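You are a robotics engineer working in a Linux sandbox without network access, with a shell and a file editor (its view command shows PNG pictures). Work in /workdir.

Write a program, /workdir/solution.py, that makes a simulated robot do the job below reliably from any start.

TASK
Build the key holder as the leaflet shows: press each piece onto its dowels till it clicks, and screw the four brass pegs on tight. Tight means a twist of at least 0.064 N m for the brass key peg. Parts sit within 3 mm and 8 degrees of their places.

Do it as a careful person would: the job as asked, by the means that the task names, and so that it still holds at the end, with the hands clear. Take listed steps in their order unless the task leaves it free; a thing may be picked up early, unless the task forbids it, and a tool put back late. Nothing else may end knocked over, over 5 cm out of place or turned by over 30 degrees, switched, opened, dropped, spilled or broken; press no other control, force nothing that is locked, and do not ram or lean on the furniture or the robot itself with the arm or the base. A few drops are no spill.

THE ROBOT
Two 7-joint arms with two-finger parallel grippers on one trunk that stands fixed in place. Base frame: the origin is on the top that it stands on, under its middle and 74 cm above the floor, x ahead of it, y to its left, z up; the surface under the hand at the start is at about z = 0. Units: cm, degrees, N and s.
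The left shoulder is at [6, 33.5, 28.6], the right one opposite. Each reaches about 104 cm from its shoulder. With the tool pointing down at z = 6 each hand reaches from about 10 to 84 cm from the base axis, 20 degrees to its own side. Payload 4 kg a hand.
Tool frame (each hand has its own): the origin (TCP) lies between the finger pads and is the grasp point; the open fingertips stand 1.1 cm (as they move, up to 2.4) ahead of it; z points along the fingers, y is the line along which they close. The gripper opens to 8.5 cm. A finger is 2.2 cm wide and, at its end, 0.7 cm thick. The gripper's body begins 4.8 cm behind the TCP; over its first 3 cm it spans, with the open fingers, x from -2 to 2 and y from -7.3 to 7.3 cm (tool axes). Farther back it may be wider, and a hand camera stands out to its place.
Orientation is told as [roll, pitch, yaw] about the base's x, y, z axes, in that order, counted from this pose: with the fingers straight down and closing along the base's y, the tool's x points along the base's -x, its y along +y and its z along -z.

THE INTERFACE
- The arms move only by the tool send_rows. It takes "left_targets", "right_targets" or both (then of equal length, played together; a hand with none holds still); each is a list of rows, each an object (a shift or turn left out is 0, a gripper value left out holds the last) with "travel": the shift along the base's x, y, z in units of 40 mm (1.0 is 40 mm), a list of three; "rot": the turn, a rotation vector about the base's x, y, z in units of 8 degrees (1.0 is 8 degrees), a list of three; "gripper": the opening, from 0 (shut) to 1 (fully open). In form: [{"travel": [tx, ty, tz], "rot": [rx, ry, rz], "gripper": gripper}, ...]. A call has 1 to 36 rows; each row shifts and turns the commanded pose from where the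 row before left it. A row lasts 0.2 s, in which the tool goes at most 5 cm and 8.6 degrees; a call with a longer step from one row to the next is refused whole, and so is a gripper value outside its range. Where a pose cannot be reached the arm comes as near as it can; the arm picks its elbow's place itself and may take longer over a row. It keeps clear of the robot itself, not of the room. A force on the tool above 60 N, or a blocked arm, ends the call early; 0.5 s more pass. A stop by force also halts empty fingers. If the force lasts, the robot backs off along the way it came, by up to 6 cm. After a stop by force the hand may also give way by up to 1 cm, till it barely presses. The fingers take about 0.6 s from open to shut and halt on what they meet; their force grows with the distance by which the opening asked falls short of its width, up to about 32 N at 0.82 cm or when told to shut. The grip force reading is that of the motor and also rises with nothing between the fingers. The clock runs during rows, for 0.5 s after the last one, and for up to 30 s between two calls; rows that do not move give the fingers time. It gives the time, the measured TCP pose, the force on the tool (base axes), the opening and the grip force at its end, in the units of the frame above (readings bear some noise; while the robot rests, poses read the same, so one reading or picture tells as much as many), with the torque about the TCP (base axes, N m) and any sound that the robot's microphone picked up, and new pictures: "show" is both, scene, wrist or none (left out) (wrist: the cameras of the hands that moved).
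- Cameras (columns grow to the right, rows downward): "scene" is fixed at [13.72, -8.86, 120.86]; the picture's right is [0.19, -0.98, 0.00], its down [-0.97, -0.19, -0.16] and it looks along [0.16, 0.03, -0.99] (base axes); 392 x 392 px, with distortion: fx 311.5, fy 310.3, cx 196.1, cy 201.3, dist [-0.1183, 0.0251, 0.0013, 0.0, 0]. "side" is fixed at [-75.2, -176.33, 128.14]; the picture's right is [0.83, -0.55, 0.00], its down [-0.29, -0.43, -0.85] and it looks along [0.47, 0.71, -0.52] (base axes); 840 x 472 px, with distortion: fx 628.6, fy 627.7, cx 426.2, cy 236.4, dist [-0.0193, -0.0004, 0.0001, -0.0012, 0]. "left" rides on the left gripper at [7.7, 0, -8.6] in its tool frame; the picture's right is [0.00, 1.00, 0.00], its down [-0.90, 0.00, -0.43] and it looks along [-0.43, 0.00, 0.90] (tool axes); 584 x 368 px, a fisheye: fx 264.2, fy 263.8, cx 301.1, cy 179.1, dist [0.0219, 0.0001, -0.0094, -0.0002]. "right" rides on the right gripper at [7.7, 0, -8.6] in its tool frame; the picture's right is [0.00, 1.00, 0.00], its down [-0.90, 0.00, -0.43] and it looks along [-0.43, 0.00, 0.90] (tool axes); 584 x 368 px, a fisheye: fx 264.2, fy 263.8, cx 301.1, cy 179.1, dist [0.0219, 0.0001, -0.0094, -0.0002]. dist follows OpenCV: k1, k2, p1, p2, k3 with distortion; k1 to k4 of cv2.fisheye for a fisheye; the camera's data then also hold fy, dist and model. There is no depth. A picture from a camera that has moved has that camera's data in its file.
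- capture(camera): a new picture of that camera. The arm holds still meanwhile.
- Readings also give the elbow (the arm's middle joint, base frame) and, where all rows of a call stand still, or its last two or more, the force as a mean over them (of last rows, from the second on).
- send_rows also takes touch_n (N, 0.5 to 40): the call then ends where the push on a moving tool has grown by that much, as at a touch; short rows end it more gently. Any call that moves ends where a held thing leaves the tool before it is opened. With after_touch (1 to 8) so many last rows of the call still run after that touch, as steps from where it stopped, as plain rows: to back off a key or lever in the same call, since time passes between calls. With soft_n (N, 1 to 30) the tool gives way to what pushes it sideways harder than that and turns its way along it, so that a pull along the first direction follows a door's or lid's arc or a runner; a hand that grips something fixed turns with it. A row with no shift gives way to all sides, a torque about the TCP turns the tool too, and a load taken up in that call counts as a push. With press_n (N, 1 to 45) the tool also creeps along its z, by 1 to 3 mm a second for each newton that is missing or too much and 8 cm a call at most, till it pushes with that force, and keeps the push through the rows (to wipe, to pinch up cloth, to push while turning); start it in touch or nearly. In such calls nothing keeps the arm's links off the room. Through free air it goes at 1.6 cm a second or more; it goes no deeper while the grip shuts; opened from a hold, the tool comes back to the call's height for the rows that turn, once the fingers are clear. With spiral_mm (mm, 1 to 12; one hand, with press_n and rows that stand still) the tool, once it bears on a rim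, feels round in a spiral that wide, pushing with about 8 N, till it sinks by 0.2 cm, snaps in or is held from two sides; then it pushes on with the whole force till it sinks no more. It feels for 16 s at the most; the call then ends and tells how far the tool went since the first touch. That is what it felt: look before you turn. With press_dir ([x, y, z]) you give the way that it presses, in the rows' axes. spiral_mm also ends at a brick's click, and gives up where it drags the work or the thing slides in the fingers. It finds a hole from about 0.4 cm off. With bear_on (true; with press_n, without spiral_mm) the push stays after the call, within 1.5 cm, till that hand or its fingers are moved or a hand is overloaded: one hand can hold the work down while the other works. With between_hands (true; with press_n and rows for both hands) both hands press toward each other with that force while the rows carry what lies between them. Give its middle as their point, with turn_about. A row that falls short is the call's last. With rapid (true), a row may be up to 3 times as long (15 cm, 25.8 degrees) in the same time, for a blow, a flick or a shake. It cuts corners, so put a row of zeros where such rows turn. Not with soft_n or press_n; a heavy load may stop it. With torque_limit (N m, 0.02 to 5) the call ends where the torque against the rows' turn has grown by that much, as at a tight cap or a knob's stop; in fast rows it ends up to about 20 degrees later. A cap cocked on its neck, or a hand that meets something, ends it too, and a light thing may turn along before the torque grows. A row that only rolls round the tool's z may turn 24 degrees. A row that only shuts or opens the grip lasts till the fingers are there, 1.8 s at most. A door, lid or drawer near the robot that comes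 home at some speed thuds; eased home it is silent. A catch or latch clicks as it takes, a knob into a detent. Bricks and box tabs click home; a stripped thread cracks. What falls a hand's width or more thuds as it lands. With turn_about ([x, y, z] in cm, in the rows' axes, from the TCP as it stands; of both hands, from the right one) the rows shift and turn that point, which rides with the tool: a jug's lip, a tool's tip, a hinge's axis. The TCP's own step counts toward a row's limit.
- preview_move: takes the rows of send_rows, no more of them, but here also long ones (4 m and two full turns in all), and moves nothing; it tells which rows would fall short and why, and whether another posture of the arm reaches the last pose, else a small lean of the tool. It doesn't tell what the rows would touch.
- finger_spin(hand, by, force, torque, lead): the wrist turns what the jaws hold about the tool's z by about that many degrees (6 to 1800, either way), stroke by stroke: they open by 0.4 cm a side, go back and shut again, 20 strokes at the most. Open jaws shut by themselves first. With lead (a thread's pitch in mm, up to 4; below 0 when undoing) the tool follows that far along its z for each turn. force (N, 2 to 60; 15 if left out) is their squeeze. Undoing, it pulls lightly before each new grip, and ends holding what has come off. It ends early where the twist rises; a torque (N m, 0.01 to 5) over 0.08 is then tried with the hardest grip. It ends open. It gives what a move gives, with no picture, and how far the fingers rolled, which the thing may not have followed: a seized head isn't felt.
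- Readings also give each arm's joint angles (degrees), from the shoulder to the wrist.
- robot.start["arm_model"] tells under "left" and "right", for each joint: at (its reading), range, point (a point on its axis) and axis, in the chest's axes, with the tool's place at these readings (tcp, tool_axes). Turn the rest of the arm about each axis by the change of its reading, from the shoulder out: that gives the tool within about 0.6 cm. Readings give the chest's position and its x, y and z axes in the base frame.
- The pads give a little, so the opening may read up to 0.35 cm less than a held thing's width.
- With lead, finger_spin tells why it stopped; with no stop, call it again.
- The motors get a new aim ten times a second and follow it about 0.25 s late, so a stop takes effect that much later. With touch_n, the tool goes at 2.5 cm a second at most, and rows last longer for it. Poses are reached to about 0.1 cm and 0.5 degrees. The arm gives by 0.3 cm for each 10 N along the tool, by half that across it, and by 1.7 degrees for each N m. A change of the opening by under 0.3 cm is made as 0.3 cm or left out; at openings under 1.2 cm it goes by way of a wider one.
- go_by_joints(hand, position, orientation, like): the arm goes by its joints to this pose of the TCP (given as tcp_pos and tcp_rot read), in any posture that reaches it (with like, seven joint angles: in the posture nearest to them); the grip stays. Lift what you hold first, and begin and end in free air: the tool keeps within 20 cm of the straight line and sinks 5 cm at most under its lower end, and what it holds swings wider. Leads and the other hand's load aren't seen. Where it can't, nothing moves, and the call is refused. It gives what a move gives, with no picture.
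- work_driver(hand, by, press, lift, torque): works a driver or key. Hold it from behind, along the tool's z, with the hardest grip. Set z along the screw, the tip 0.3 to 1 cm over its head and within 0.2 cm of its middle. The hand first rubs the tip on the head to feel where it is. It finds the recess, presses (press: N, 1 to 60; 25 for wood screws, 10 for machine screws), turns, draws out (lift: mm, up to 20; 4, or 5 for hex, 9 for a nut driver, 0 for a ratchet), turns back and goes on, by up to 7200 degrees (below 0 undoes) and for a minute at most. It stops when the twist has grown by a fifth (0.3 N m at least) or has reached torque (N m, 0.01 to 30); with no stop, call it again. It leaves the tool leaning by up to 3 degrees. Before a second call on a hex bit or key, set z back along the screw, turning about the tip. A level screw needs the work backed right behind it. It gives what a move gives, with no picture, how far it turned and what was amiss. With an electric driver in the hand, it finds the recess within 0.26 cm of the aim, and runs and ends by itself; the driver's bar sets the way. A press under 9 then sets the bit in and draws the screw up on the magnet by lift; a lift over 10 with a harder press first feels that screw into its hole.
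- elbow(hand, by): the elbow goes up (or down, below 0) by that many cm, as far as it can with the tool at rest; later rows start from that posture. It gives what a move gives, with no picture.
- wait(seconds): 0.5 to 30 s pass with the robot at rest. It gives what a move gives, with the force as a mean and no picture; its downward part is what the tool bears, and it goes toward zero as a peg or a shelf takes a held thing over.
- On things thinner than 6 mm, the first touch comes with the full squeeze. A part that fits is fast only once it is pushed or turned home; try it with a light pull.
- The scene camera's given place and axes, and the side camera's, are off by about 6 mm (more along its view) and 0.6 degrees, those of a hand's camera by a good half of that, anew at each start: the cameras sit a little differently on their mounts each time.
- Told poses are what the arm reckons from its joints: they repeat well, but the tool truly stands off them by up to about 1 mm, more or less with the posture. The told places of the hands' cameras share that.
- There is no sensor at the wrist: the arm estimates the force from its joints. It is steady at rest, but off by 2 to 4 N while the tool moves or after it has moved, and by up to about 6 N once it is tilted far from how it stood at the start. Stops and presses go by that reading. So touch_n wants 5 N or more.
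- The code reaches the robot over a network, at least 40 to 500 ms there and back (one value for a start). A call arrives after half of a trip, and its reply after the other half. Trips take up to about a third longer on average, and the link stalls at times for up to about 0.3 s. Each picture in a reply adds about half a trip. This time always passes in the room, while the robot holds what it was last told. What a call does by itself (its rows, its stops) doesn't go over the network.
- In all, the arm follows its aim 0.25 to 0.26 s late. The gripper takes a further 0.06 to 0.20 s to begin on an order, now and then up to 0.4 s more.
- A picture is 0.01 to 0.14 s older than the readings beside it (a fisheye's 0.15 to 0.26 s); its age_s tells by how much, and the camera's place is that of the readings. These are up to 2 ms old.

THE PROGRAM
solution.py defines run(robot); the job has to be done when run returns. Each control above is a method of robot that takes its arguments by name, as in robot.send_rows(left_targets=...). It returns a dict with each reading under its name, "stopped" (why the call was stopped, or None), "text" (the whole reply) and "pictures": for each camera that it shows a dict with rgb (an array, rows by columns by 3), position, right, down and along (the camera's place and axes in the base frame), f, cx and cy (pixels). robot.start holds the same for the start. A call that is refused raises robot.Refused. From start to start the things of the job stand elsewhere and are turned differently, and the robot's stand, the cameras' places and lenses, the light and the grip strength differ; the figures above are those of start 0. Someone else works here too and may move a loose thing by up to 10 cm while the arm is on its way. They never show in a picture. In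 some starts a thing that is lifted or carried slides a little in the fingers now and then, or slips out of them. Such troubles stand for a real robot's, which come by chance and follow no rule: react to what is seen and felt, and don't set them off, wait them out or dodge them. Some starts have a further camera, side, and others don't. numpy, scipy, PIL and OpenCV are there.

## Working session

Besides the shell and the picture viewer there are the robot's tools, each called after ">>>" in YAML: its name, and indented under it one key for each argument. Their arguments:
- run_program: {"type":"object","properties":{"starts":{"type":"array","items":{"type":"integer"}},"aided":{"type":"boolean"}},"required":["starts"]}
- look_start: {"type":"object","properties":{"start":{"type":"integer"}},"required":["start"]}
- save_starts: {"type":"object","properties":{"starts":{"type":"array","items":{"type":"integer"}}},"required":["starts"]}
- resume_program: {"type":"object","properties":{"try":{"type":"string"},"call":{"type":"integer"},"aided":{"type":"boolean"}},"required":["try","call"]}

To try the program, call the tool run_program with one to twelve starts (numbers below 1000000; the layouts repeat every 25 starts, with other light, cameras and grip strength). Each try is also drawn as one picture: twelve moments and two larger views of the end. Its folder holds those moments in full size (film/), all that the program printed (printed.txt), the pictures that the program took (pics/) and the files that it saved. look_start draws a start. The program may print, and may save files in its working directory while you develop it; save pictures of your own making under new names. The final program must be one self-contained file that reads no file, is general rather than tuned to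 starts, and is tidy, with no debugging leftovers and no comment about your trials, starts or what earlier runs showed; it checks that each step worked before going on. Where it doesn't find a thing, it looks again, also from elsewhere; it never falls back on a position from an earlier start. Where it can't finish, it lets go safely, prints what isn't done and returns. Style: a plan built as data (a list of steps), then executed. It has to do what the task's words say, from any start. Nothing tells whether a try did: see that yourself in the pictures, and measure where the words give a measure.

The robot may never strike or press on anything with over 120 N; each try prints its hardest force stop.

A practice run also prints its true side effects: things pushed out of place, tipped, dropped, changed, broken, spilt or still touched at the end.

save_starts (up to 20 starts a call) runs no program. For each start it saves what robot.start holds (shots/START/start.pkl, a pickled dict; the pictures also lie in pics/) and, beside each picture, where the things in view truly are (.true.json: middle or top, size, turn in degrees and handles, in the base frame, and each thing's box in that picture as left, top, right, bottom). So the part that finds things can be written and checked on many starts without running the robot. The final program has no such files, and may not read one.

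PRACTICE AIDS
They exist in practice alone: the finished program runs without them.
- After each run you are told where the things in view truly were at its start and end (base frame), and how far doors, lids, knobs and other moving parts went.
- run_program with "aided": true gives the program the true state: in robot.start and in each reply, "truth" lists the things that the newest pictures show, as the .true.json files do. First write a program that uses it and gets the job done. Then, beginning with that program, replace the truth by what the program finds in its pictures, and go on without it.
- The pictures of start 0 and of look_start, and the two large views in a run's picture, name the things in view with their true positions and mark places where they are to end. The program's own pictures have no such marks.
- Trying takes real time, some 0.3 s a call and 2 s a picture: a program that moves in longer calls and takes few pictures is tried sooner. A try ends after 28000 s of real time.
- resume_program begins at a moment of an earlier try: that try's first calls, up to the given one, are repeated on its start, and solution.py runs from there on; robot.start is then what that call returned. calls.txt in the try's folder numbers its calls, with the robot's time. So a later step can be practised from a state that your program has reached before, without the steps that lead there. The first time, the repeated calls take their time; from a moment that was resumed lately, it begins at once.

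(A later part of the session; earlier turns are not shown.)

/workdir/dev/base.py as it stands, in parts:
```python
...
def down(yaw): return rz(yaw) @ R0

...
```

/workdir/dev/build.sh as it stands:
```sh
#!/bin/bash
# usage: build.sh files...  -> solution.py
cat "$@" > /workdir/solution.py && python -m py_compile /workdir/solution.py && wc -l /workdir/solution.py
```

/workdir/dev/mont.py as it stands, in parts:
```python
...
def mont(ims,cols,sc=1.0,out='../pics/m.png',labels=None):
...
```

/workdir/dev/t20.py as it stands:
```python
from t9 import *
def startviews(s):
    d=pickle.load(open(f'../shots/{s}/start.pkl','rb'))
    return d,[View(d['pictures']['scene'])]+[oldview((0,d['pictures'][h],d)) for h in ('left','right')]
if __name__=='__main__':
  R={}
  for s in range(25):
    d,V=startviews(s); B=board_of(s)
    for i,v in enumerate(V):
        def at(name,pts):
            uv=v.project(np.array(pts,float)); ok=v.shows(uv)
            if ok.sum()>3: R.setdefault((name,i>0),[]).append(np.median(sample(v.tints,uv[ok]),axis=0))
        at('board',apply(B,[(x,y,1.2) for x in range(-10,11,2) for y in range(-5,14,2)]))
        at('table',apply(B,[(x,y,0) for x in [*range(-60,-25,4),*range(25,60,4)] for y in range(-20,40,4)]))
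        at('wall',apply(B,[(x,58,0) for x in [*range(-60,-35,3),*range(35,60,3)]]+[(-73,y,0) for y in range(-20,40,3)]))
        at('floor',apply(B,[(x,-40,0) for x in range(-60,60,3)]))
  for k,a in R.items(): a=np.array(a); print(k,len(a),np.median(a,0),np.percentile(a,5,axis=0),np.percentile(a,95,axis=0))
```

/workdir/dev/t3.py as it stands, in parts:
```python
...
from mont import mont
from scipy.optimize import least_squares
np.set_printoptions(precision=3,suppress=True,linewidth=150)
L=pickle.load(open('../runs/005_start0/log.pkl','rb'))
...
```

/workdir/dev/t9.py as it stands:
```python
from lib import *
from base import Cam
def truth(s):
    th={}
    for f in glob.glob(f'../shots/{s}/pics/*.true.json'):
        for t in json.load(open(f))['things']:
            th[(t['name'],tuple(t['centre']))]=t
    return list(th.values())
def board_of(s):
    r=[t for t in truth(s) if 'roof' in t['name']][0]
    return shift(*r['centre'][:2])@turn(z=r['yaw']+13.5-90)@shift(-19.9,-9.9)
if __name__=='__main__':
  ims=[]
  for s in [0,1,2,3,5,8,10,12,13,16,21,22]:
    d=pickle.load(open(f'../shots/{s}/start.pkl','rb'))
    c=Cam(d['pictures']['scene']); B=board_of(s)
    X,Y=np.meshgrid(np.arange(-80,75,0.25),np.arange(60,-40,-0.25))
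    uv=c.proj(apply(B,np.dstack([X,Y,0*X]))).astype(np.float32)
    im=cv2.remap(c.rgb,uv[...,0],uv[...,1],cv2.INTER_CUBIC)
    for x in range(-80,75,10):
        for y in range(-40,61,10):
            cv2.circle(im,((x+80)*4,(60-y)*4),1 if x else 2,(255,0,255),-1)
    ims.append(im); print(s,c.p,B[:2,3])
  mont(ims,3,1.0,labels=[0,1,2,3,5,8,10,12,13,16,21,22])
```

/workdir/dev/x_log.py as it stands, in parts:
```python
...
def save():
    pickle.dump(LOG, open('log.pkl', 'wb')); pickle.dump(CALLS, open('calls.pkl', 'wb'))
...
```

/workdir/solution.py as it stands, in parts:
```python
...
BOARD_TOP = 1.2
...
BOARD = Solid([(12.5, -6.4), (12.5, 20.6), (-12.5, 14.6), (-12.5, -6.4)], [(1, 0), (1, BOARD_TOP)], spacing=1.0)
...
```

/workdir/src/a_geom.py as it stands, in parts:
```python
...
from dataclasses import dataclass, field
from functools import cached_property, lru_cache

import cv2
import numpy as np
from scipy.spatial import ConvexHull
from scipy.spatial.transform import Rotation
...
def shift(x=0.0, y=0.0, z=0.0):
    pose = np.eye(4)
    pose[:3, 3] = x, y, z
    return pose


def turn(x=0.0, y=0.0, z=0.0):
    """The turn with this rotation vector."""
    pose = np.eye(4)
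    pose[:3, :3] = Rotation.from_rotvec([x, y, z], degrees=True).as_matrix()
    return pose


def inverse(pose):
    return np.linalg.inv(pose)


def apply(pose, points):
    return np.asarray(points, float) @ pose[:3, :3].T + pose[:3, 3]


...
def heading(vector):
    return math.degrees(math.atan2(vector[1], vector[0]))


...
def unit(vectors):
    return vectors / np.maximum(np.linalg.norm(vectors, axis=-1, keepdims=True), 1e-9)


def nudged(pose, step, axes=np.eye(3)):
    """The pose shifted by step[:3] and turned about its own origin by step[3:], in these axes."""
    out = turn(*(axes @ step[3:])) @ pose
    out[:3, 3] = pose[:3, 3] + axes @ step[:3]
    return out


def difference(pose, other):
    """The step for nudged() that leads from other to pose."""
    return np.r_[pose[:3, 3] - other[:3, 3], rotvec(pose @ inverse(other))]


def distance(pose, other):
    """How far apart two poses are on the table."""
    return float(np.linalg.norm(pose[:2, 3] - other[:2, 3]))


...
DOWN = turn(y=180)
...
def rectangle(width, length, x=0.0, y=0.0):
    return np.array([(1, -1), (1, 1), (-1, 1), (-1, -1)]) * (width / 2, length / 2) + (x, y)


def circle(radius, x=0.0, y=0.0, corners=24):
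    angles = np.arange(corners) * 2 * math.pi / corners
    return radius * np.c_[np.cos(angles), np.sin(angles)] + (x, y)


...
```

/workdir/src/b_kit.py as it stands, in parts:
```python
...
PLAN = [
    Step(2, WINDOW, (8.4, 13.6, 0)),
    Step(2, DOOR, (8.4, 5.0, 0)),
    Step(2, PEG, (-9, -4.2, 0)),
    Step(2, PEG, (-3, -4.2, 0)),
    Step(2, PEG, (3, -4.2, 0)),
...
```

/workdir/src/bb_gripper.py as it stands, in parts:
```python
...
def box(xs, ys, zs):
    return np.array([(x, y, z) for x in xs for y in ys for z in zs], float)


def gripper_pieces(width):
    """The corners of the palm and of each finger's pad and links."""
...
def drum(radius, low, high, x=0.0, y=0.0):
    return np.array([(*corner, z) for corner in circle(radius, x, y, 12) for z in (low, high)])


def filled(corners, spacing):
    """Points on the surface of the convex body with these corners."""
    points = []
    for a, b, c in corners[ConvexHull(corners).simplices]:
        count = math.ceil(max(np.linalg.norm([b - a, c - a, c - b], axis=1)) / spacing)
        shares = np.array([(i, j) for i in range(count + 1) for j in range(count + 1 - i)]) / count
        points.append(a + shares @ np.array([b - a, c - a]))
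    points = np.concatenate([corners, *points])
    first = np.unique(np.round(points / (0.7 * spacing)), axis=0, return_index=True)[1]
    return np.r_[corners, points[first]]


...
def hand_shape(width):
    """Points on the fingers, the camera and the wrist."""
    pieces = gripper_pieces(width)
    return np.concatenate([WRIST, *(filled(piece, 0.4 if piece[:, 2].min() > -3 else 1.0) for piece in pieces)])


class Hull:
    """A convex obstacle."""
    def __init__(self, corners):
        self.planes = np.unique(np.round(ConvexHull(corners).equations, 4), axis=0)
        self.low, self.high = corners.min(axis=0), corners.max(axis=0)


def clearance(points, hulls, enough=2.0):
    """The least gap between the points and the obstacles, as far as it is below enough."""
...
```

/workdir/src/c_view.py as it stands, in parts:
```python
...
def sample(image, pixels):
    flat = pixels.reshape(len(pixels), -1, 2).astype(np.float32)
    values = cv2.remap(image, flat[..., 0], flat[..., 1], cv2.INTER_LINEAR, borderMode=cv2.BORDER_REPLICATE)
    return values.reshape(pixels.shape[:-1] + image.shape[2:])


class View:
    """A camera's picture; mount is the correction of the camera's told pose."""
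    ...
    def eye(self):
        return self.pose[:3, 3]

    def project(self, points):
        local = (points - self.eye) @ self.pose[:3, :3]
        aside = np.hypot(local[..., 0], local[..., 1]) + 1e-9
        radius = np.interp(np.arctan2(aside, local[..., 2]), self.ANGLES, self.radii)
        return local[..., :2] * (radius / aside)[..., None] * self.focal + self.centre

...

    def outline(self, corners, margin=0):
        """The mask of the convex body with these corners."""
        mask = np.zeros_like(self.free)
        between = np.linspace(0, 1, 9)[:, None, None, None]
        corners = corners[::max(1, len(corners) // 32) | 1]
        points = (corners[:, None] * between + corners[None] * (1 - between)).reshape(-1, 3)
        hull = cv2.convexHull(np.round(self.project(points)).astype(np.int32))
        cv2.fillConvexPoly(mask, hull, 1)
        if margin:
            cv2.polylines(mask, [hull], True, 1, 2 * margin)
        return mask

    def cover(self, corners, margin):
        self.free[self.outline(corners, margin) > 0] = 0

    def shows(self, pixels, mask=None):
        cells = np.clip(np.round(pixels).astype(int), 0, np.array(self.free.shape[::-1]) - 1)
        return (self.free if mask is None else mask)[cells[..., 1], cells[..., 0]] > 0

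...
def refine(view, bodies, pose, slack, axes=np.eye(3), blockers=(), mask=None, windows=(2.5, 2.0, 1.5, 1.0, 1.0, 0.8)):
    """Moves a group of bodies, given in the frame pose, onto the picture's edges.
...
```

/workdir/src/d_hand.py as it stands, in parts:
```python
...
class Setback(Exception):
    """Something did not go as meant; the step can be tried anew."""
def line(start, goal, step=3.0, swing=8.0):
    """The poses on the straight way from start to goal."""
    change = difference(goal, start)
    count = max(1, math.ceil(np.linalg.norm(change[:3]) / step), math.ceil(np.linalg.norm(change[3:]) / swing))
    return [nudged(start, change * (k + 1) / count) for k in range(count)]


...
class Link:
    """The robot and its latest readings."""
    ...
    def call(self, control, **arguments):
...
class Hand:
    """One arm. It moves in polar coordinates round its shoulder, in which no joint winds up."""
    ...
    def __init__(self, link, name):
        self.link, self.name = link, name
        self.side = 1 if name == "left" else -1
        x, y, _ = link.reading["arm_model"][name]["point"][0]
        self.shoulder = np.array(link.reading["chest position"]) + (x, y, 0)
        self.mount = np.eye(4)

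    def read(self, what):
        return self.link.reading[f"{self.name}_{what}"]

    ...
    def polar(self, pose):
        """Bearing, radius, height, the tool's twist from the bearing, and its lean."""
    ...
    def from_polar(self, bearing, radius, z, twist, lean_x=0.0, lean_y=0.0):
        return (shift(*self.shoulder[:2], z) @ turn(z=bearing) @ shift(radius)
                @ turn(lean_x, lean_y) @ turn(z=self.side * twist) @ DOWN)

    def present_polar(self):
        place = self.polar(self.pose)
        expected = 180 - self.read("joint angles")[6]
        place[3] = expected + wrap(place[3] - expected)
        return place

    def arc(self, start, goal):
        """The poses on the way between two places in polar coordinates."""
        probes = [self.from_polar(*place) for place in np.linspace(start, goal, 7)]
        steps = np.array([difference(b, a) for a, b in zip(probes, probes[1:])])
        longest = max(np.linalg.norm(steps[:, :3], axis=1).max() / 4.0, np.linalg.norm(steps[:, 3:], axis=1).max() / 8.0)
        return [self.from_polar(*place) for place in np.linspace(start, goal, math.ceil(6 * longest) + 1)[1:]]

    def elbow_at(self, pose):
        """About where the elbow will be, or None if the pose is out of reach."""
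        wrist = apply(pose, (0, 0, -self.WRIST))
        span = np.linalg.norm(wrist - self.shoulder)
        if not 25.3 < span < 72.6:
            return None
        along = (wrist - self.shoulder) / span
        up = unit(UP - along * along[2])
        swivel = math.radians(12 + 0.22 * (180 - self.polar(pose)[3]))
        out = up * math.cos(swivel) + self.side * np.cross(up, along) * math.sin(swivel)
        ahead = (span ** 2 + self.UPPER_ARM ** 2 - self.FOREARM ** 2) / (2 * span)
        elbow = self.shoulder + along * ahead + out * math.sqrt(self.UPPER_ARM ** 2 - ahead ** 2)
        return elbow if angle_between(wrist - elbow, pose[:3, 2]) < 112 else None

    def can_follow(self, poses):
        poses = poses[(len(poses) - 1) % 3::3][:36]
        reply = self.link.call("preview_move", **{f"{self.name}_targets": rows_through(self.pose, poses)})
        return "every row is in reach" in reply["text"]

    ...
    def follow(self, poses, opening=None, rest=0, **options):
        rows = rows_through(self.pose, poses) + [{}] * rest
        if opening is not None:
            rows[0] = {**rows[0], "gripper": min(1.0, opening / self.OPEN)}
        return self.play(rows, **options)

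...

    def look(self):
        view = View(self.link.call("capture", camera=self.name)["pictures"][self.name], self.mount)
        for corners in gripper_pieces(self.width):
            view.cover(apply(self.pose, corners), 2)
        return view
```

```bash
cd /workdir; cat > src/e_room.py <<'EOF'


# ---------------------------------------------------------------------------------------------
# Finding the big things by their colours. A colour is a tint of View.tints and its tolerance.
# ---------------------------------------------------------------------------------------------

GREY = ((0, 0, 0), (0.45, 0.07, 0.07))
WOOD = ((0.25, 0.19, 0.36), (0.35, 0.08, 0.14))
PAPER = ((0.6, 0.04, 0.05), (0.33, 0.1, 0.12))
ENAMEL = ((-0.85, 1.1, 0.0), (0.6, 0.55, 0.35))

LEAFLET_SIZE, LEAFLET_LEAN, LEAFLET_DEPTH = (42.0, 29.7), 64.0, 20.0
MUG_RADIUS, MUG_HEIGHT = 4.3, 9.5


def likeness(tints, colour):
    return 1 / (1 + (((tints - colour[0]) / colour[1]) ** 2).sum(axis=-1) ** 3)


def grid(*ranges):
    return np.stack(np.meshgrid(*ranges, indexing="ij"), axis=-1).reshape(-1, len(ranges))


def along_outline(outline, margin, count):
    """Points spread along a convex outline, this far outside of it."""
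    sides = np.roll(outline, -1, axis=0) - outline
    shares = (np.arange(count) + 0.5) / count
    return np.concatenate([corner + shares[:, None] * side + margin * unit(side[::-1] * (1, -1))
                           for corner, side in zip(outline, sides)])


def raised(points, z=0.0):
    return np.c_[points, np.full(len(points), z)]


def match_colour(views, colour, inside, outside, frame, places, steps):
    """The pose at which the inside points have the colour and the others have not, and how clearly.

    places are the x, y and turn in the frame to begin with, and steps their spacing.
    """
    maps = [np.where(view.free > 0, likeness(view.tints, colour), -1).astype(np.float32) for view in views]
    points = np.r_[inside, outside]
    weights = np.r_[np.full(len(inside), 1 / len(inside)), np.full(len(outside), -1 / len(outside))]

    def scores(batch):
        flat = (points[:, 0] + 1j * points[:, 1]) * np.exp(1j * np.radians(batch[:, 2:])) + batch[:, :1] + 1j * batch[:, 1:2]
        world = apply(frame, np.dstack([flat.real, flat.imag, np.broadcast_to(points[:, 2], flat.shape)]))
        seen = np.max([sample(image, view.project(world)) for view, image in zip(views, maps)], axis=0)
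        return np.where(seen < 0, 0.3, seen) @ weights

    steps = np.array(steps, float)
    for keep in (12, 6, 3, 1, 1):
        values = np.concatenate([scores(batch) for batch in np.array_split(places, len(places) // 2000 + 1)])
        best = places[np.argsort(-values)[:keep]]
        steps /= 2
        places = (best[:, None] + grid(*[[-2, -1, 0, 1, 2] if step else [0] for step in steps]) * steps).reshape(-1, 3)
    x, y, angle = best[0]
    return frame @ shift(x, y) @ turn(z=angle), values.max()


def find_board(views, near=None):
    inside = raised(np.r_[along_outline(BOARD.outline, -0.7, 6), along_outline(BOARD.outline, -2.5, 4)], BOARD_TOP)
    outside = raised(np.r_[along_outline(BOARD.outline, 0.7, 6), along_outline(BOARD.outline, 2.5, 4)], BOARD_TOP)
    if near is None:
        return match_colour(views, WOOD, inside, outside, np.eye(4), grid(range(6, 70, 4), range(-48, 49, 4), range(0, 360, 15)), (4, 4, 15))
    return match_colour(views, WOOD, inside, outside, near, grid(range(-4, 5, 2), range(-4, 5, 2), range(-8, 9, 4)), (2, 2, 4))


def find_leaflet(views, board):
    """The pose of the middle of the leaflet's lower edge; it stands facing the board."""
    face = rectangle(*LEAFLET_SIZE, 0, LEAFLET_SIZE[1] / 2)
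    inside, outside = (apply(turn(x=LEAFLET_LEAN), raised(np.r_[along_outline(face, 0.6 * side, 8), along_outline(face, 1.8 * side, 5)]))
                       for side in (-1, 1))
    return match_colour(views, PAPER, inside, outside, board, grid(range(-45, 46, 3), range(21, 52, 2), range(-24, 25, 6)), (3, 2, 6))


def find_mug(views, board, low, high):
    wall = np.concatenate([raised(circle(MUG_RADIUS - 1, corners=6), z) for z in (1.5, 4, 6.5)])
    around = raised(circle(MUG_RADIUS + 12, corners=12))
    return match_colour(views, ENAMEL, wall, around, board, grid(np.arange(low[0], high[0], 3), np.arange(low[1], high[1], 3), [0]), (3, 3, 0))


def find_table(views, board):
    """The lower and upper corner of the table top in the board's frame."""
    xs, ys = np.arange(-90, 90.1, 1.0), np.arange(-60, 75.1, 1.0)
    world = apply(board, raised(grid(xs, ys)))
    votes = []
    for view in views:
        pixels = view.project(world)
        tints = sample(view.tints, pixels.reshape(len(xs), len(ys), 2))
        coloured = np.linalg.norm(tints[..., 1:], axis=2) > 0.25
        votes.append(view.shows(pixels).reshape(coloured.shape) * (likeness(tints, GREY) - coloured))
    votes = np.sign(np.round(np.sum(votes, axis=0)))

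    def end(places, profile, side):
        beyond = side * places > 20
        return (places[beyond][::side])[np.cumsum(profile[beyond][::side] + 0.01).argmax()]

    low, high = np.array([-50, -20]), np.array([50, 40])
    for _ in range(2):
        across = votes[:, (ys > low[1]) & (ys < high[1])].mean(axis=1)
        along = votes[(xs > low[0]) & (xs < high[0])].mean(axis=0)
        low, high = (np.array([end(xs, across, side), end(ys, along, side)]) for side in (-1, 1))
    return low, high
EOF
cd dev; cat > t21.py <<'EOF'
from t20 import *
for s in range(25):
    d,V=startviews(s); B=board_of(s); t0=time.time()
    b,sb=find_board(V); t1=time.time()
    lo,hi=find_table(V,b); l,sl=find_leaflet(V,b); t2=time.time(); m,sm=find_mug(V,b,lo,hi)
    f=lambda T:np.r_[(inverse(B)@T)[:2,3],heading((inverse(B)@T)[:3,0])].round(1)
    print(s,f(b),'%.2f'%sb,lo,hi,f(l),'%.2f'%sl,f(m)[:2],'%.2f'%sm,'t %.1f %.1f'%(t1-t0,t2-t1),[t['name'] for t in truth(s) if 'mini' not in t['name'] and 'peg' not in t['name']])
EOF
python t21.py
```

```text
0 [-0.5  0.5 -1.4] 0.85 [-67. -34.] [67. 53.] [ 1.8 28.   5.4] 0.61 [-51.9  43.1] 0.62 t 0.4 0.2 []
1 [-0.  -0.  -0.4] 0.95 [-67. -33.] [67. 51.] [ 4.  29.4  9.3] 0.71 [-49.8  41.6] 0.67 t 0.3 0.2 []
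2 [ 0.2 -0.   2.4] 0.94 [-67. -33.] [67. 48.] [ 9.7 29.4 -0.2] 0.71 [-52.5  43.8] 0.70 t 0.3 0.2 []
3 [-1.3 -1.   0.5] 0.83 [-65. -34.] [70. 50.] [-4.3 29.2  0.1] 0.49 [-49.   41.4] 0.65 t 0.3 0.2 []
4 [-0.3 -0.3 -0.4] 0.90 [-67. -33.] [67. 50.] [ 4.5 30.1  7.1] 0.63 [-51.8  41.9] 0.66 t 0.3 0.2 []
5 [-0.   0.5 -0.4] 0.94 [-67. -34.] [68. 52.] [ 9.8 32.   2.2] 0.58 [-53.  43.] 0.72 t 0.3 0.2 []
6 [-0.2  1.6 -2.4] 0.89 [-69. -34.] [67. 53.] [-7.9 32.9 -1.6] 0.42 [-52.   44.9] 0.74 t 0.3 0.2 []
7 [0.1 0.8 1.4] 0.84 [-64. -33.] [68. 51.] [-0.2 28.8 -5.8] 0.49 [-52.3  45. ] 0.73 t 0.3 0.2 []
8 [-0.7  0.1 -2.4] 0.66 [-67. -35.] [67. 50.] [-1.4 28.4 -2.4] 0.64 [-48.3  43.8] 0.59 t 0.3 0.2 []
9 [ 0.3 -0.4  0.4] 0.91 [-67. -34.] [67. 49.] [-0.1 29.7  0.1] 0.63 [-52.6  45.2] 0.72 t 0.3 0.2 []
10 [ 0.5 -0.1 -0.5] 0.80 [-66. -33.] [70. 52.] [-3.7 34.   1. ] 0.57 [-32.7  15.7] 0.49 t 0.3 0.2 []
11 [-1.  -0.   3.3] 0.81 [-65. -34.] [69. 51.] [-9.1 32.4  1.4] 0.51 [-51.3  42.4] 0.71 t 0.3 0.2 []
12 [-0.  -0.3  0.5] 0.97 [-67. -33.] [67. 48.] [-7.  29.5 -4.4] 0.59 [-52.2  43.1] 0.65 t 0.3 0.2 []
13 [1.2 1.5 1.4] 0.73 [-67. -33.] [68. 51.] [-1.2 29.9  1.8] 0.61 [-52.8  43.1] 0.70 t 0.3 0.2 []
14 [ 1.  -0.5 -0.4] 0.86 [-68. -33.] [67. 52.] [-2.7 32.4  3.3] 0.59 [-51.3  43.2] 0.73 t 0.3 0.2 []
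15 [-1.  -0.3 -0.4] 0.97 [-67. -34.] [67. 52.] [-2.5 28.1  3.7] 0.48 [-53.1  43.4] 0.55 t 0.3 0.2 []
16 [-0.5 -0.5 -1.4] 0.69 [-67. -34.] [67. 50.] [ 4.9 27.6  5.7] 0.52 [-52.2  43.4] 0.71 t 0.3 0.2 []
17 [-0.  -0.5  1.4] 0.90 [-66. -34.] [68. 52.] [-7.3 28.3  1.8] 0.66 [-52.1  44.2] 0.76 t 0.3 0.2 []
18 [0.1 1.1 2.3] 0.89 [-65. -34.] [67. 49.] [-3.5 30.3 -5.6] 0.54 [-49.6  42. ] 0.65 t 0.3 0.2 []
19 [-0.   1.  -1.4] 0.85 [-66. -33.] [67. 50.] [-1.2 30.6 -4. ] 0.64 [-50.4  42.1] 0.70 t 0.3 0.2 []
20 [-1.  -0.   0.5] 0.80 [-66. -34.] [68. 48.] [ 2.5 28.5  0.5] 0.50 [-52.6  42.8] 0.59 t 0.3 0.2 []
21 [-0.8 -0.8  0.5] 0.78 [-67. -35.] [68. 52.] [ 5.5 29.5  8.7] 0.65 [-49.4  18.2] 0.50 t 0.3 0.2 []
22 [ 0.2 -0.3  1.4] 0.78 [-66. -33.] [67. 52.] [ 22.   23.3 -18.4] 0.39 [-51.9  43.4] 0.54 t 0.3 0.2 []
23 [0.1 0.1 0.4] 0.86 [-66. -33.] [67. 51.] [ 4.5 30.   1.2] 0.52 [-47.9  41.7] 0.64 t 0.3 0.2 []
24 [-0.3 -0.   1.4] 0.65 [-67. -33.] [67. 52.] [-3.4 29.3 -1.2] 0.60 [-51.9  43.1] 0.67 t 0.3 0.2 []
```

```bash
cd /workdir/dev; cat > t22.py <<'EOF'
from t20 import *
ims=[]
for s in [3,6,15,22]:
    d,V=startviews(s); B=board_of(s)
    b,sb=find_board(V); l,sl=find_leaflet(V,b)
    face=apply(l@turn(x=LEAFLET_LEAN),raised(along_outline(rectangle(*LEAFLET_SIZE,0,LEAFLET_SIZE[1]/2),0,40)))
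    for v in V:
        im=np.clip(v.image,0,255).astype(np.uint8).copy()
        k=likeness(v.tints,PAPER); im[...,2]=np.where(k>0.5,0,im[...,2])
        for p in v.project(face): cv2.circle(im,(int(p[0]),int(p[1])),1,(255,0,255),-1)
        ims.append(im)
mont(ims,3,1.0)
EOF
python t22.py
```

```text
(no output)
```

View /workdir/pics/m.png

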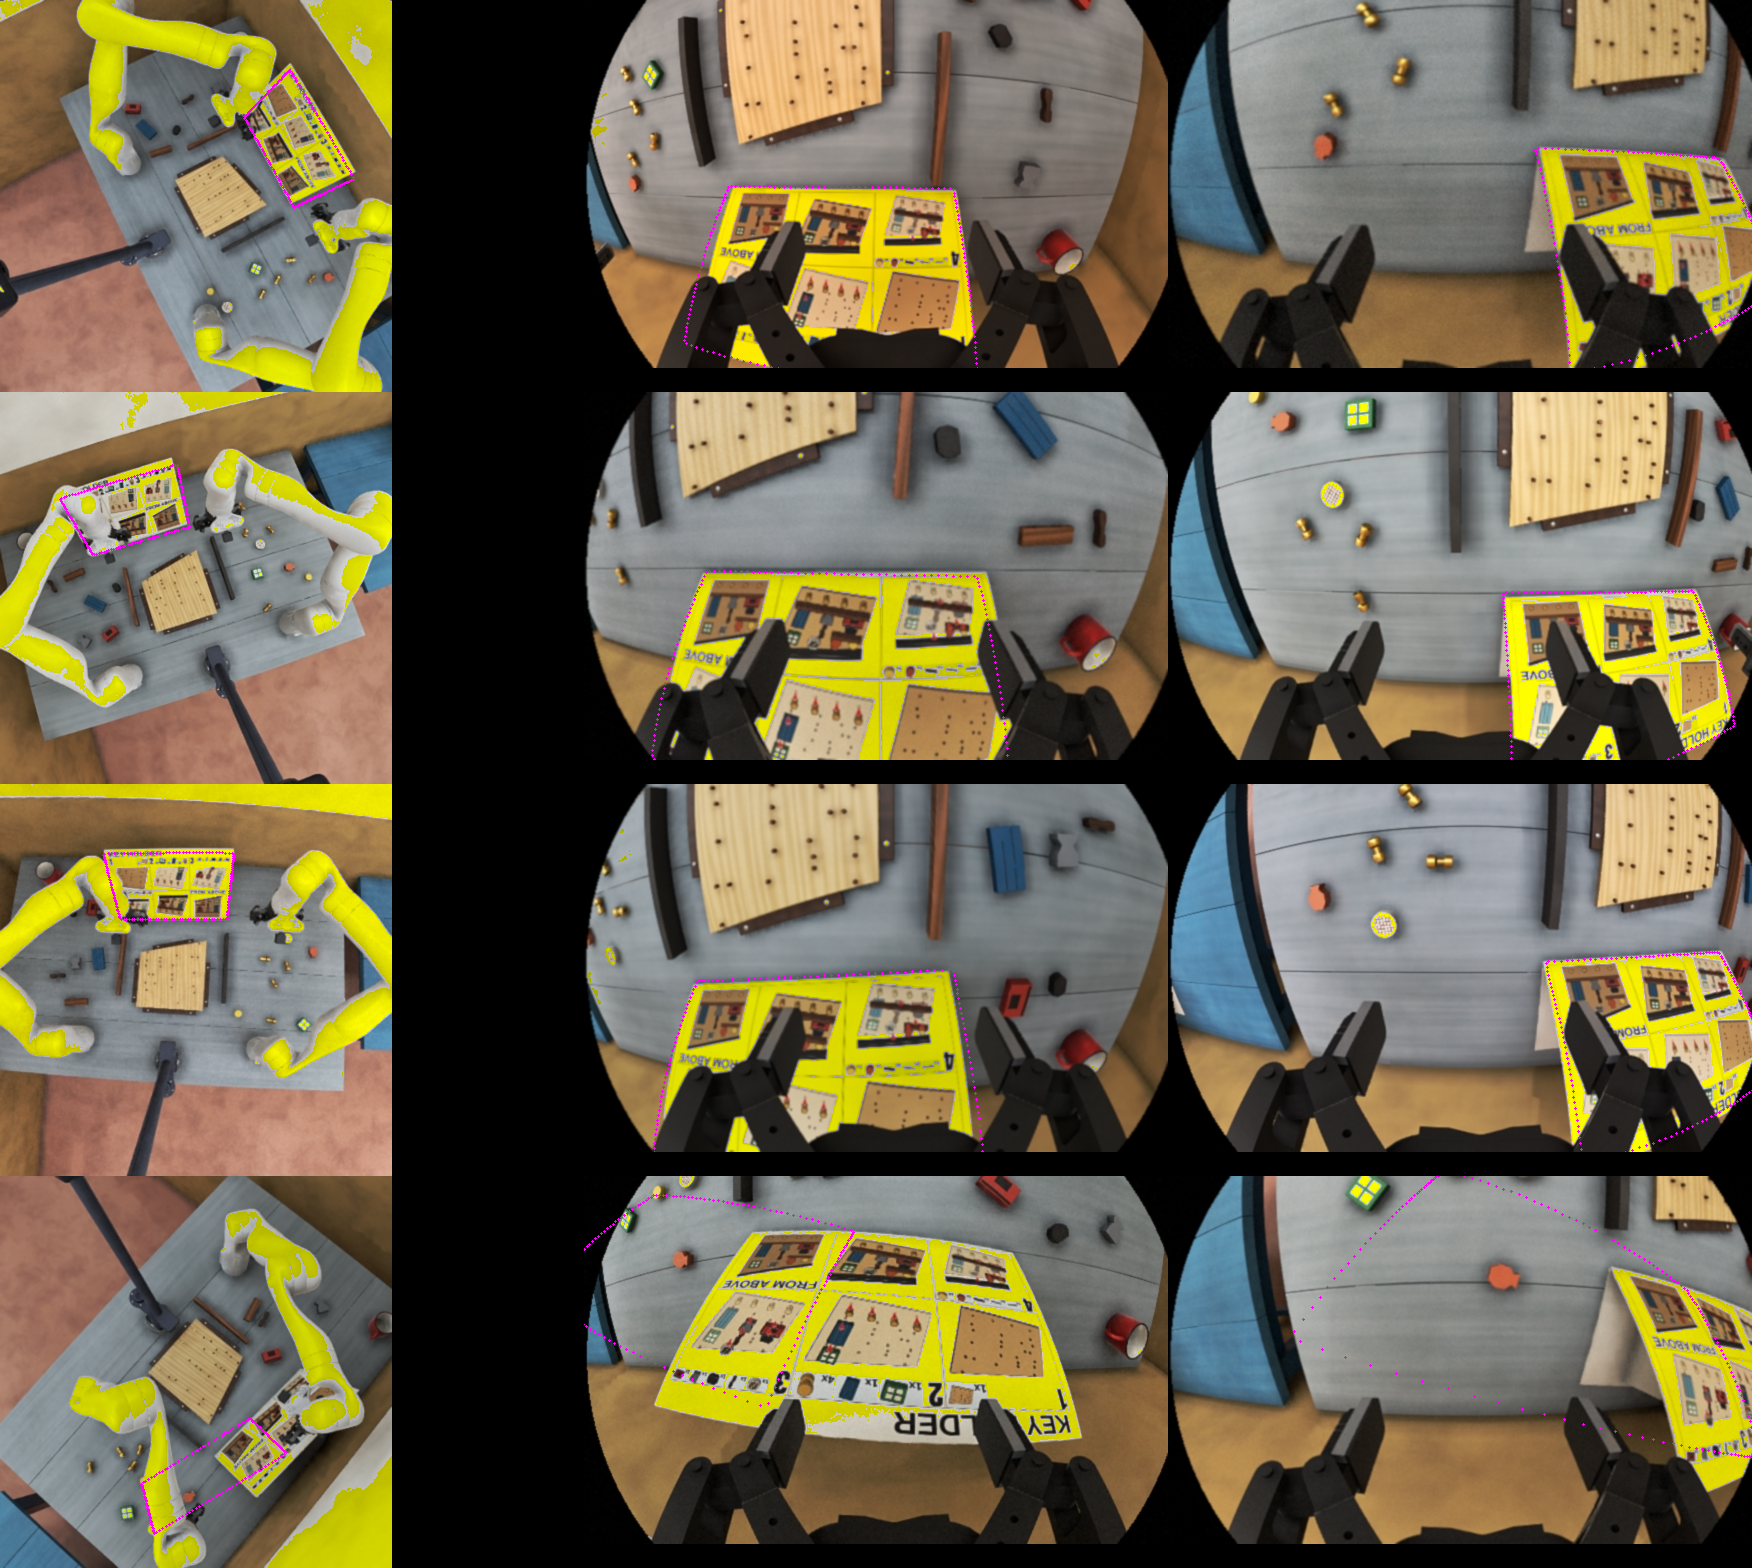

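```bash
cd /workdir; python - <<'EOF'
s=open('src/c_view.py').read()
a=s.index('    def outline(self, corners, margin=0):'); b=s.index('    def shows(self, pixels, mask=None):')
s=s[:a]+'''    def cover(self, corners, margin=0, mask=None):
        """Strikes the convex body with these corners from the picture's free part."""
        mask = self.free if mask is None else mask
        corners = corners[::max(1, len(corners) // 32) | 1]
        between = np.linspace(0, 1, 9 if np.ptp(corners, axis=0).max() < 15 else 17)[:, None, None, None]
        for share in np.array_split(corners[:, None] * between + corners[None] * (1 - between), 1):
            hull = cv2.convexHull(np.round(self.project(share.reshape(-1, 3))).astype(np.int32))
            cv2.fillConvexPoly(mask, hull, 0)
            if margin:
                cv2.polylines(mask, [hull], True, 0, 2 * margin)

'''+s[b:]
# simpler: small bodies only; long ones are covered by their surface triangles
a=s.index('    def cover(self, corners'); b=s.index('    def shows(self, pixels, mask=None):')
s=s[:a]+'''    def cover(self, corners, margin=0, mask=None):
        """Strikes the convex body with these corners from the picture's free part."""
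        mask = self.free if mask is None else mask
        shares = np.linspace(0, 1, 10, endpoint=False)[:, None]
        faces = corners[ConvexHull(corners).simplices][:, :, None]
        rims = (faces + shares * (np.roll(faces, -1, axis=1) - faces)).reshape(len(faces), -1, 3)
        ahead = (unit(rims - self.eye) @ self.pose[:3, 2]).max(axis=1) > 0.3
        for rim in np.round(self.project(rims[ahead])).astype(np.int32):
            cv2.fillPoly(mask, [rim], 0)
            if margin:
                cv2.polylines(mask, [rim], True, 0, 2 * margin)

'''+s[b:]
open('src/c_view.py','w').write(s)

s=open('src/bb_gripper.py').read()
a=s.index('def filled(')
s=s[:a]+'''def limb(radius, start, end):
    """The corners of a rounded rod."""
    ball = radius * unit(np.r_[np.eye(3), -np.eye(3), box((-1, 1), (-1, 1), (-1, 1))])
    return np.r_[start + ball, end + ball]


'''+s[a:]
s=s.replace('''        self.planes = np.unique(''','''        self.corners = corners
        self.planes = np.unique(''')
open('src/bb_gripper.py','w').write(s)

s=open('src/d_hand.py').read()
a=s.index('    def look(self):')
s=s[:a]+'''    def body(self):
        """The corners of the arm's foot, upper arm, forearm, wrist and gripper as they stand."""
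        pose, elbow = self.pose, np.array(self.read("elbow"))
        wrist = apply(pose, (0, 0, -self.WRIST))
        return [drum(4.9, 0, self.shoulder[2], *self.shoulder[:2]), limb(6.5, self.shoulder, elbow), limb(6.0, elbow, wrist),
                apply(pose, drum(5.2, -36, -10)), apply(pose, box((-5.6, 9.7), (-7.3, 7.3), (-17, 2.4)))]
'''
open('src/d_hand.py','w').write(s)

s=open('src/e_room.py').read()
s=s.replace("PAPER = ((0.6, 0.04, 0.05), (0.33, 0.1, 0.12))","PAPER = ((0.6, 0.04, 0.05), (0.4, 0.1, 0.12))")
s=s.replace('''    maps = [np.where(view.free > 0, likeness(view.tints, colour), -1).astype(np.float32) for view in views]
''','''    maps = [np.dstack([view.free * likeness(view.tints, colour), view.free]).astype(np.float32) for view in views]
''')
s=s.replace('''        seen = np.max([sample(image, view.project(world)) for view, image in zip(views, maps)], axis=0)
        return np.where(seen < 0, 0.3, seen) @ weights
''','''        seen = sum(sample(image, view.project(world)) for view, image in zip(views, maps))
        return (seen[..., 0] + 0.003) / (seen[..., 1] + 0.01) @ weights
''')
open('src/e_room.py','w').write(s)
EOF
cat > src/f_bench.py <<'EOF'


# ---------------------------------------------------------------------------------------------
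# The bench: what stands on it, and the ways of the hands between these things
# ---------------------------------------------------------------------------------------------

CRUISE = 6.3
MAST = [drum(4.9, 0, 7), box((-8.5, 6.8), (-2.6, 2.6), (7, 11.5)), drum(2.6, 7, 45, -2)]
NOTHING = np.zeros((0, 3))


@dataclass(eq=False)
class Part:
    kind: Kind
    pose: np.ndarray
    score: float = 1.0
    step: Step = None               # where it has been fitted

    @property
    def corners(self):
        return apply(self.pose, self.kind.solid.corners)

    @property
    def upright(self):
        return self.pose[2, 2] > 0.9


class Bench:
    def __init__(self, robot):
        self.link = Link(robot)
        self.hands = [Hand(self.link, "left"), Hand(self.link, "right")]
        self.board = None
        self.table = None           # its lower and upper corner in the board's frame
        self.furniture = {name: Hull(corners) for name, corners in enumerate(MAST)}
        self.parking = {}
        self.parts = []

    def other(self, hand):
        return self.hands[hand is self.hands[0]]

    def look(self, hand=None):
        """A new picture of this hand's camera, or of the scene, without what the robot hides in it."""
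        camera = hand.name if hand else "scene"
        view = View(self.link.call("capture", camera=camera)["pictures"][camera], hand.mount if hand else np.eye(4))
        for each in self.hands:
            for corners in each.body()[:2 if each is hand else None]:
                view.cover(corners)
        for corners in gripper_pieces(hand.width) if hand else ():
            view.cover(apply(hand.pose, corners), 2)
        return view

    def obstacles(self, hand, but=None, parked=False):
        """What this hand has to keep clear of; parked takes the other arm as out of the way."""
        other = self.other(hand)
        bodies = [hand.body()[0], *other.body()[:1 if parked else None]]
        bodies += [part.corners for part in self.parts if part is not but]
        return [*self.furniture.values(), *map(Hull, bodies)]

    def strain(self, hand, pose):
        """How awkward a pose is for the arm, or infinite if it is out of reach."""
        elbow = hand.elbow_at(pose)
        _, _, _, twist, *lean = hand.polar(pose)
        if elbow is None or abs(twist - 180) > 168:
            return math.inf
        span = np.linalg.norm(apply(pose, (0, 0, -hand.WRIST)) - hand.shoulder)
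        strain = ((twist - 180) / 110) ** 4 + np.linalg.norm(lean) / 15 + max(0, 28 - span, span - 68)
        if self.table is not None:
            places = apply(inverse(self.board), [elbow, *apply(pose, [(0, 0, -hand.WRIST), (6, 0, -10), (0, 0, -6)])])[:, :2]
            beyond = np.maximum(self.table[0] - places, places - self.table[1]).max(axis=1)
            strain += max(0, (beyond + (9, 5, 4, 6)).max()) / 2
        return strain

    def route(self, hand, goal, width, load=NOTHING, but=None):
        """A free way to the goal: up, round the shoulder, and down."""
        points, hulls = np.r_[hand_shape(round(width)), load], self.obstacles(hand, but)
        start, end = hand.present_polar(), hand.polar(goal)
        for height, ring in ((CRUISE, None), (CRUISE, 36), (13, None), (13, 36), (29, None), (29, 34)):
            stops = [start, end] if ring is None else [start, *[[p[0], ring, *p[2:]] for p in (start, end)], end]
            places = np.concatenate([hand.arc(a, b) for a, b in zip(stops, stops[1:])])
            poses = [shift(z=max(0, height - apply(pose, points)[:, 2].min())) @ pose
                     for pose in (hand.from_polar(*place) for place in places)]
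            gaps = [clearance(apply(pose, points), hulls) for pose in poses]
            if min(gaps) >= min(1.0, gaps[0] - 0.1, gaps[-1] - 0.1) and min(gaps) > 0:
                way = [*line(hand.pose, poses[0]), *poses, *line(poses[-1], goal)]
                way = [step for a, b in zip([hand.pose, *way], way) for step in line(a, b, 4.5, 8.4)]
                if hand.can_follow(way):
                    return way
        return None

    def go(self, hand, goal, opening=None, load=NOTHING, but=None):
        """Takes a hand to the goal, after the other one has made way."""
        other = self.other(hand)
        if other in self.parking and not other.holding and distance(other.pose, self.parking[other]) > 1:
            self.travel(other, self.parking[other])
        self.travel(hand, goal, opening, load, but)

    def travel(self, hand, goal, opening=None, load=NOTHING, but=None):
        way = self.route(hand, goal, max(hand.width, opening or 0), load, but)
        if way is None:
            raise Setback(f"the {hand.name} hand finds no free way")
        stopped = hand.follow(way, opening, rest=2)["stopped"]
        if stopped or np.linalg.norm(difference(goal, hand.pose)[:3]) > 1:
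            raise Setback(f"the {hand.name} hand did not get there: {stopped or 'it fell short'}")

    def easiest(self, hand, poses, room=1.5):
        """Those of the poses that the open hand can take, the easiest first."""
        hulls, points = self.obstacles(hand, parked=True), hand_shape(hand.OPEN)
        rated = sorted((self.strain(hand, pose), index) for index, pose in enumerate(poses))
        return (poses[index] for strain, index in rated
                if strain < math.inf and clearance(apply(poses[index], points), hulls) >= room)

    def look_from(self, hand, poses):
        """A picture from the easiest of these poses that the hand can get to."""
        for pose in islice(self.easiest(hand, poses), 4):
            try:
                self.go(hand, pose, hand.OPEN)
                return self.look(hand)
            except Setback as setback:
                print(f"Looking from elsewhere: {setback}.")
        return None

    def above(self, hand, point, z, twists, radii=(27, 62)):
        bearing, radius = hand.polar(shift(*point) @ DOWN)[:2]
        return [hand.from_polar(bearing, np.clip(radius, *radii), z, twist) for twist in twists]


def get_bearings(bench):
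    """Finds the board, the table and the leaflet, and corrects the places of the hands' cameras."""
    for spread in (None, 0, 25):
        for hand in bench.hands:
            bearing, _, z, twist, *_ = start = hand.present_polar()
            goal = (bearing if spread is None else hand.side * spread, 28, max(z, 30), twist, 0, 0)
            hand.follow([hand.from_polar(*place) for place in hand.arc(start, goal)], hand.OPEN, rest=2)
        views = [bench.look(), *map(bench.look, bench.hands)]
        bench.board, clarity = find_board(views)
        if clarity > 0.55:
            break
    else:
        raise Setback("the board is not to be seen")
    bench.table = find_table(views, bench.board)
    note_leaflet(bench, views)
    middle = apply(bench.board, (0, 6, 0))
    for hand in bench.hands:
        places = [hand.from_polar(hand.side * bearing, 27, 26, 180) for bearing in range(-20, 101, 10)]
        bench.parking[hand] = min(places, key=lambda pose: 4 * bench.strain(hand, pose) - min(48, distance(pose, shift(*middle))))
    for hand in bench.hands:
        views += calibrate(bench, hand)
    note_leaflet(bench, views)
    outline = np.r_[BOARD.outline, along_outline(BOARD.outline, 1.8, 5)]
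    bench.furniture["board"] = Hull(apply(bench.board, np.r_[raised(outline), raised(outline, BOARD_TOP)]))
    return views


def note_leaflet(bench, views):
    pose, clarity = find_leaflet(views, bench.board)
    if clarity > 0.25:
        width, length = LEAFLET_SIZE
        top = apply(turn(x=LEAFLET_LEAN), (0, length + 1, 0))
        section = [(-1, 0), (top[1] - 1, top[2]), (top[1] + 1, top[2]), (LEAFLET_DEPTH, 0)]
        bench.furniture["leaflet"] = Hull(apply(pose, [(x, y, z) for x in (-width / 2 - 1, width / 2 + 1) for y, z in section]))


BARE_BOARD = [(BOARD, np.eye(4)), *(pin for step in PLAN for pin in step.pins)]


def calibrate(bench, hand):
    """Finds how the hand's camera truly sits, and the board's exact pose, from three sides."""
    sights = []
    for twists, z in (((90, 70, 110), 15), ((180, 160, 200), 15), ((270, 290, 250), 15), ((135, 120), 20), ((225, 240), 20)):
        view = bench.look_from(hand, bench.above(hand, apply(bench.board, (0, 6, 0)), z, twists))
        if view:
            fit = refine(view, BARE_BOARD[:1], find_board([view], bench.board)[0], (1, 1, 1, 1, 1, 2), windows=(5, 4, 3, 2, 1.5))
            fit = refine(view, BARE_BOARD, fit.pose, (0.3, 0.3, 0.3, 1, 1, 1))
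            if fit.support > 0.6:
                sights.append((view, fit))
        if len(sights) == 3:
            break
    else:
        raise Setback(f"the {hand.name} camera does not make out the board")

    def unpack(values):
        return nudged(np.eye(4), values[:6]), nudged(bench.board, np.r_[values[6:8], 0, 0, 0, values[8]])

    def misses(values):
        mount, board = unpack(values)
        return np.concatenate([values[:6] / 0.5, *(
            np.linalg.solve(np.linalg.cholesky(fit.spread + 0.03 ** 2 * np.eye(6)),
                            difference(view.told @ mount @ inverse(view.pose) @ fit.pose, board)) for view, fit in sights)])

    hand.mount, bench.board = unpack(least_squares(misses, np.zeros(9)).x)
    for view, _ in sights:
        view.pose = view.told @ hand.mount
    return [view for view, _ in sights]


def sweep(bench, around=None):
    """Pictures of the table top, one after the other, till all of it has been seen."""
    cells = apply(bench.board, raised(grid(*(np.arange(low + 4, high - 3, 4.0) for low, high in zip(*bench.table))), 1.0))
    hulls = [*bench.furniture.values(), *(Hull(hand.body()[0]) for hand in bench.hands)]
    cells = cells[[clearance(cell[None], hulls) > 0.5 for cell in cells]]
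    worth = np.ones(len(cells)) if around is None else 1 / (0.05 + (np.linalg.norm(cells - around, axis=1) / 25) ** 2)
    stations = []
    for hand in bench.hands:
        poses = [hand.from_polar(hand.side * bearing, radius, 24, twist)
                 for bearing, radius, twist in grid(range(-75, 106, 15), (22, 34, 46, 58), (90, 180, 270))]
        for pose in bench.easiest(hand, poses, 2.0):
            x, y, _ = apply(inverse(pose), cells).T
            if bench.strain(hand, pose) < 2:
                stations.append((hand, pose, (x > -10) & (x < 13) & (np.abs(y) < 26)))
    last = None
    while stations:
        gains = [worth[shown].sum() * (1.5 if hand is last else 1) for hand, _, shown in stations]
        last, pose, shown = stations.pop(int(np.argmax(gains)))
        if np.count_nonzero(worth[shown]) < 4:
            return
        view = bench.look_from(last, [pose])
        if view:
            for name, hull in bench.furniture.items():
                if name != "board":
                    view.cover(hull.corners)
            worth[view.shows(view.project(cells)) & (np.linalg.norm(cells - view.eye, axis=1) < 47)] = 0
            yield view
EOF
python - <<'EOF'
s=open('/workdir/src/a_geom.py').read()
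s=s.replace('from functools import cached_property, lru_cache\n','from functools import cached_property, lru_cache\nfrom itertools import islice\n').replace('from scipy.spatial import ConvexHull','from scipy.optimize import least_squares\nfrom scipy.spatial import ConvexHull')
open('/workdir/src/a_geom.py','w').write(s)
s=open('/workdir/src/d_hand.py').read()
a=s.index('    def arc(self'); b=s.index('    def elbow_at')
s=s[:a]+'''    def arc(self, start, goal):
        """The places on the way between two places in polar coordinates."""
        probes = [self.from_polar(*place) for place in np.linspace(start, goal, 7)]
        steps = np.array([difference(b, a) for a, b in zip(probes, probes[1:])])
        longest = max(np.linalg.norm(steps[:, :3], axis=1).max() / 4.0, np.linalg.norm(steps[:, 3:], axis=1).max() / 8.0)
        return np.linspace(start, goal, math.ceil(6 * longest) + 1)

'''+s[b:]
s=s.replace("        self.mount = np.eye(4)\n","        self.mount = np.eye(4)\n        self.holding = None\n")
s=s.replace("swivel = math.radians(12 + 0.22 * (180 - self.polar(pose)[3]))","swivel = math.radians(6 + 0.227 * (180 - self.polar(pose)[3]))")
open('/workdir/src/d_hand.py','w').write(s)
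s=open('/workdir/dev/x_log.py').read()
open('/workdir/dev/x_log.py','w').write(s)
EOF
cat > dev/e8.py <<'EOF'


def run(robot):
    bench = Bench(robot)
    try:
        TAG[0] = 'bearings'
        views = get_bearings(bench)
        print('t', bench.link.reading['time'], 'board', bench.board[:2, 3], heading(bench.board[:3, 0]), bench.table, [np.round(h.polar(bench.parking[h])[0]) for h in bench.hands])
        for h in bench.hands: print(h.name, difference(h.mount, np.eye(4)))
        TAG[0] = 'sweep'
        for v in sweep(bench): views.append(v)
        print('t', bench.link.reading['time'], len(views), find_mug(views, bench.board, *bench.table))
        pickle.dump(dict(board=bench.board, table=bench.table, mounts=[h.mount for h in bench.hands], furniture={k: h.corners for k, h in bench.furniture.items()}, parking=[bench.parking[h] for h in bench.hands]), open('bench.pkl', 'wb'))
    finally:
        save()
EOF
dev/build.sh src/[a-y]*.py dev/x_log.py dev/e8.py; cd dev; cat > t23.py <<'EOF'
from t9 import *
class FakeRobot:
    class Refused(Exception): pass
    def __init__(s,n): s.start=pickle.load(open(f'../shots/{n}/start.pkl','rb'))
    def capture(s,camera): return {'pictures':s.start['pictures']}
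if __name__=='__main__':
  for s in range(25):
    b=Bench(FakeRobot(s)); t0=time.time(); V=[b.look(),*map(b.look,b.hands)]; B=board_of(s); t1=time.time()
    bd,sb=find_board(V); lo,hi=find_table(V,bd); l,sl=find_leaflet(V,bd); m,sm=find_mug(V,bd,lo,hi)
    f=lambda T:np.r_[(inverse(B)@T)[:2,3],heading((inverse(B)@T)[:3,0])].round(1)
    print(s,f(bd),'%.2f'%sb,lo,hi,f(l),'%.2f'%sl,f(m)[:2],'%.2f'%sm,'%.2f'%(t1-t0))
EOF
python t23.py
```

```text
1024 /workdir/solution.py
0 [-0.3  0.2 -2.3] 0.81 [-67. -33.] [66. 44.] [ 1.2 28.3  4.1] 0.54 [-51.5  42.8] 0.58 0.06
1 [-0.  -0.3  0.5] 0.85 [-67. -33.] [67. 51.] [ 4.  29.6  9.5] 0.59 [-49.   40.9] 0.60 0.04
2 [-0.  -0.   0.5] 0.85 [-67. -33.] [67. 48.] [ 9.9 29.4 -0.3] 0.58 [-52.4  43.6] 0.64 0.03
3 [-1.  -1.   0.5] 0.80 [-65. -34.] [70. 51.] [-4.6 29.3  0.1] 0.44 [-49.1  41.6] 0.65 0.04
4 [-0.3 -0.3 -0.4] 0.82 [-67. -33.] [67. 50.] [ 4.5 30.3  7.1] 0.58 [-51.4  42.1] 0.67 0.03
5 [-0.   0.5 -0.4] 0.68 [-67. -34.] [67. 52.] [10.  32.   2.6] 0.54 [-53.  43.] 0.67 0.03
6 [ 0.1  1.1 -0.5] 0.78 [-68. -34.] [67. 52.] [-7.9 34.1  5.5] 0.39 [-51.8  45.3] 0.72 0.04
7 [0.1 0.6 0.4] 0.70 [-65. -32.] [68. 52.] [-0.9 31.4 -3.3] 0.40 [-47.1  43.4] 0.42 0.04
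8 [-0.4 -0.7 -0.5] 0.58 [-67. -34.] [67. 51.] [-1.5 28.5 -3.1] 0.64 [-50.7  44. ] 0.33 0.03
9 [ 0.3 -0.7 -0.5] 0.82 [-68. -33.] [67. 49.] [-0.9 29.7 -0.9] 0.59 [-52.7  45.3] 0.71 0.03
10 [ 0.3 -0.3  1.4] 0.72 [-65. -32.] [71. 51.] [-4.2 32.6  1.4] 0.55 [67.2 22.4] 0.27 0.04
11 [-1.  -0.   3.3] 0.66 [-65. -34.] [69. 51.] [-9.7 32.6  1.4] 0.46 [-49.4  41.8] 0.55 0.04
12 [-0.  -0.3  0.5] 0.89 [-67. -33.] [67. 48.] [-6.8 29.7 -3.6] 0.57 [-51.5  43.2] 0.51 0.04
13 [0.2 1.  0.5] 0.63 [-66. -33.] [68. 52.] [-1.1 29.8  2. ] 0.56 [-53.6  43.4] 0.36 0.04
14 [ 1.  -0.5 -0.4] 0.79 [-68. -33.] [66. 52.] [-3.3 32.4  2.2] 0.52 [-51.5  42.8] 0.65 0.04
15 [-1.  -0.5 -0.4] 0.90 [-67. -33.] [67. 53.] [-1.9 28.2  4.1] 0.50 [-48.6  41.3] 0.44 0.03
16 [  -0.1   10.5 -168.2] 0.42 [-68. -35.] [67. 48.] [  37.3   -6.5 -136.8] 0.13 [-41.4  13.3] 0.29 0.03
17 [-0.  -0.8  0.5] 0.84 [-66. -34.] [68. 49.] [-7.6 28.2  2. ] 0.68 [-51.8  44.1] 0.55 0.04
18 [-0.7  0.8  0.4] 0.75 [-65. -33.] [68. 51.] [-2.4 32.3  0.1] 0.43 [-50.6  43.8] 0.55 0.03
19 [-0.  -0.5  0.5] 0.74 [-66. -32.] [67. 53.] [-1.2 31.  -3.3] 0.51 [-49.9  41.9] 0.38 0.03
20 [-0.5 -0.   1.4] 0.76 [-65. -34.] [68. 48.] [ 2.  28.4 -0.4] 0.54 [-51.1  44.2] 0.63 0.04
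21 [-0.5 -1.8  1.4] 0.74 [-67. -34.] [69. 53.] [ 5.8 29.5  9.7] 0.57 [-49.3  19.4] 0.29 0.04
22 [ 0.2 -0.   0.5] 0.82 [-66. -33.] [67. 53.] [-0.6 30.8 -0.3] 0.45 [-49.8  43.8] 0.40 0.03
23 [ 0.3 -0.2 -0.5] 0.75 [-67. -33.] [67. 51.] [ 4.9 30.5  0.6] 0.54 [-49.8  43.8] 0.64 0.03
24 [-0.5 -0.   0.5] 0.81 [-67. -34.] [67. 49.] [-4.  29.6 -1.4] 0.49 [-51.4  43. ] 0.56 0.03
```

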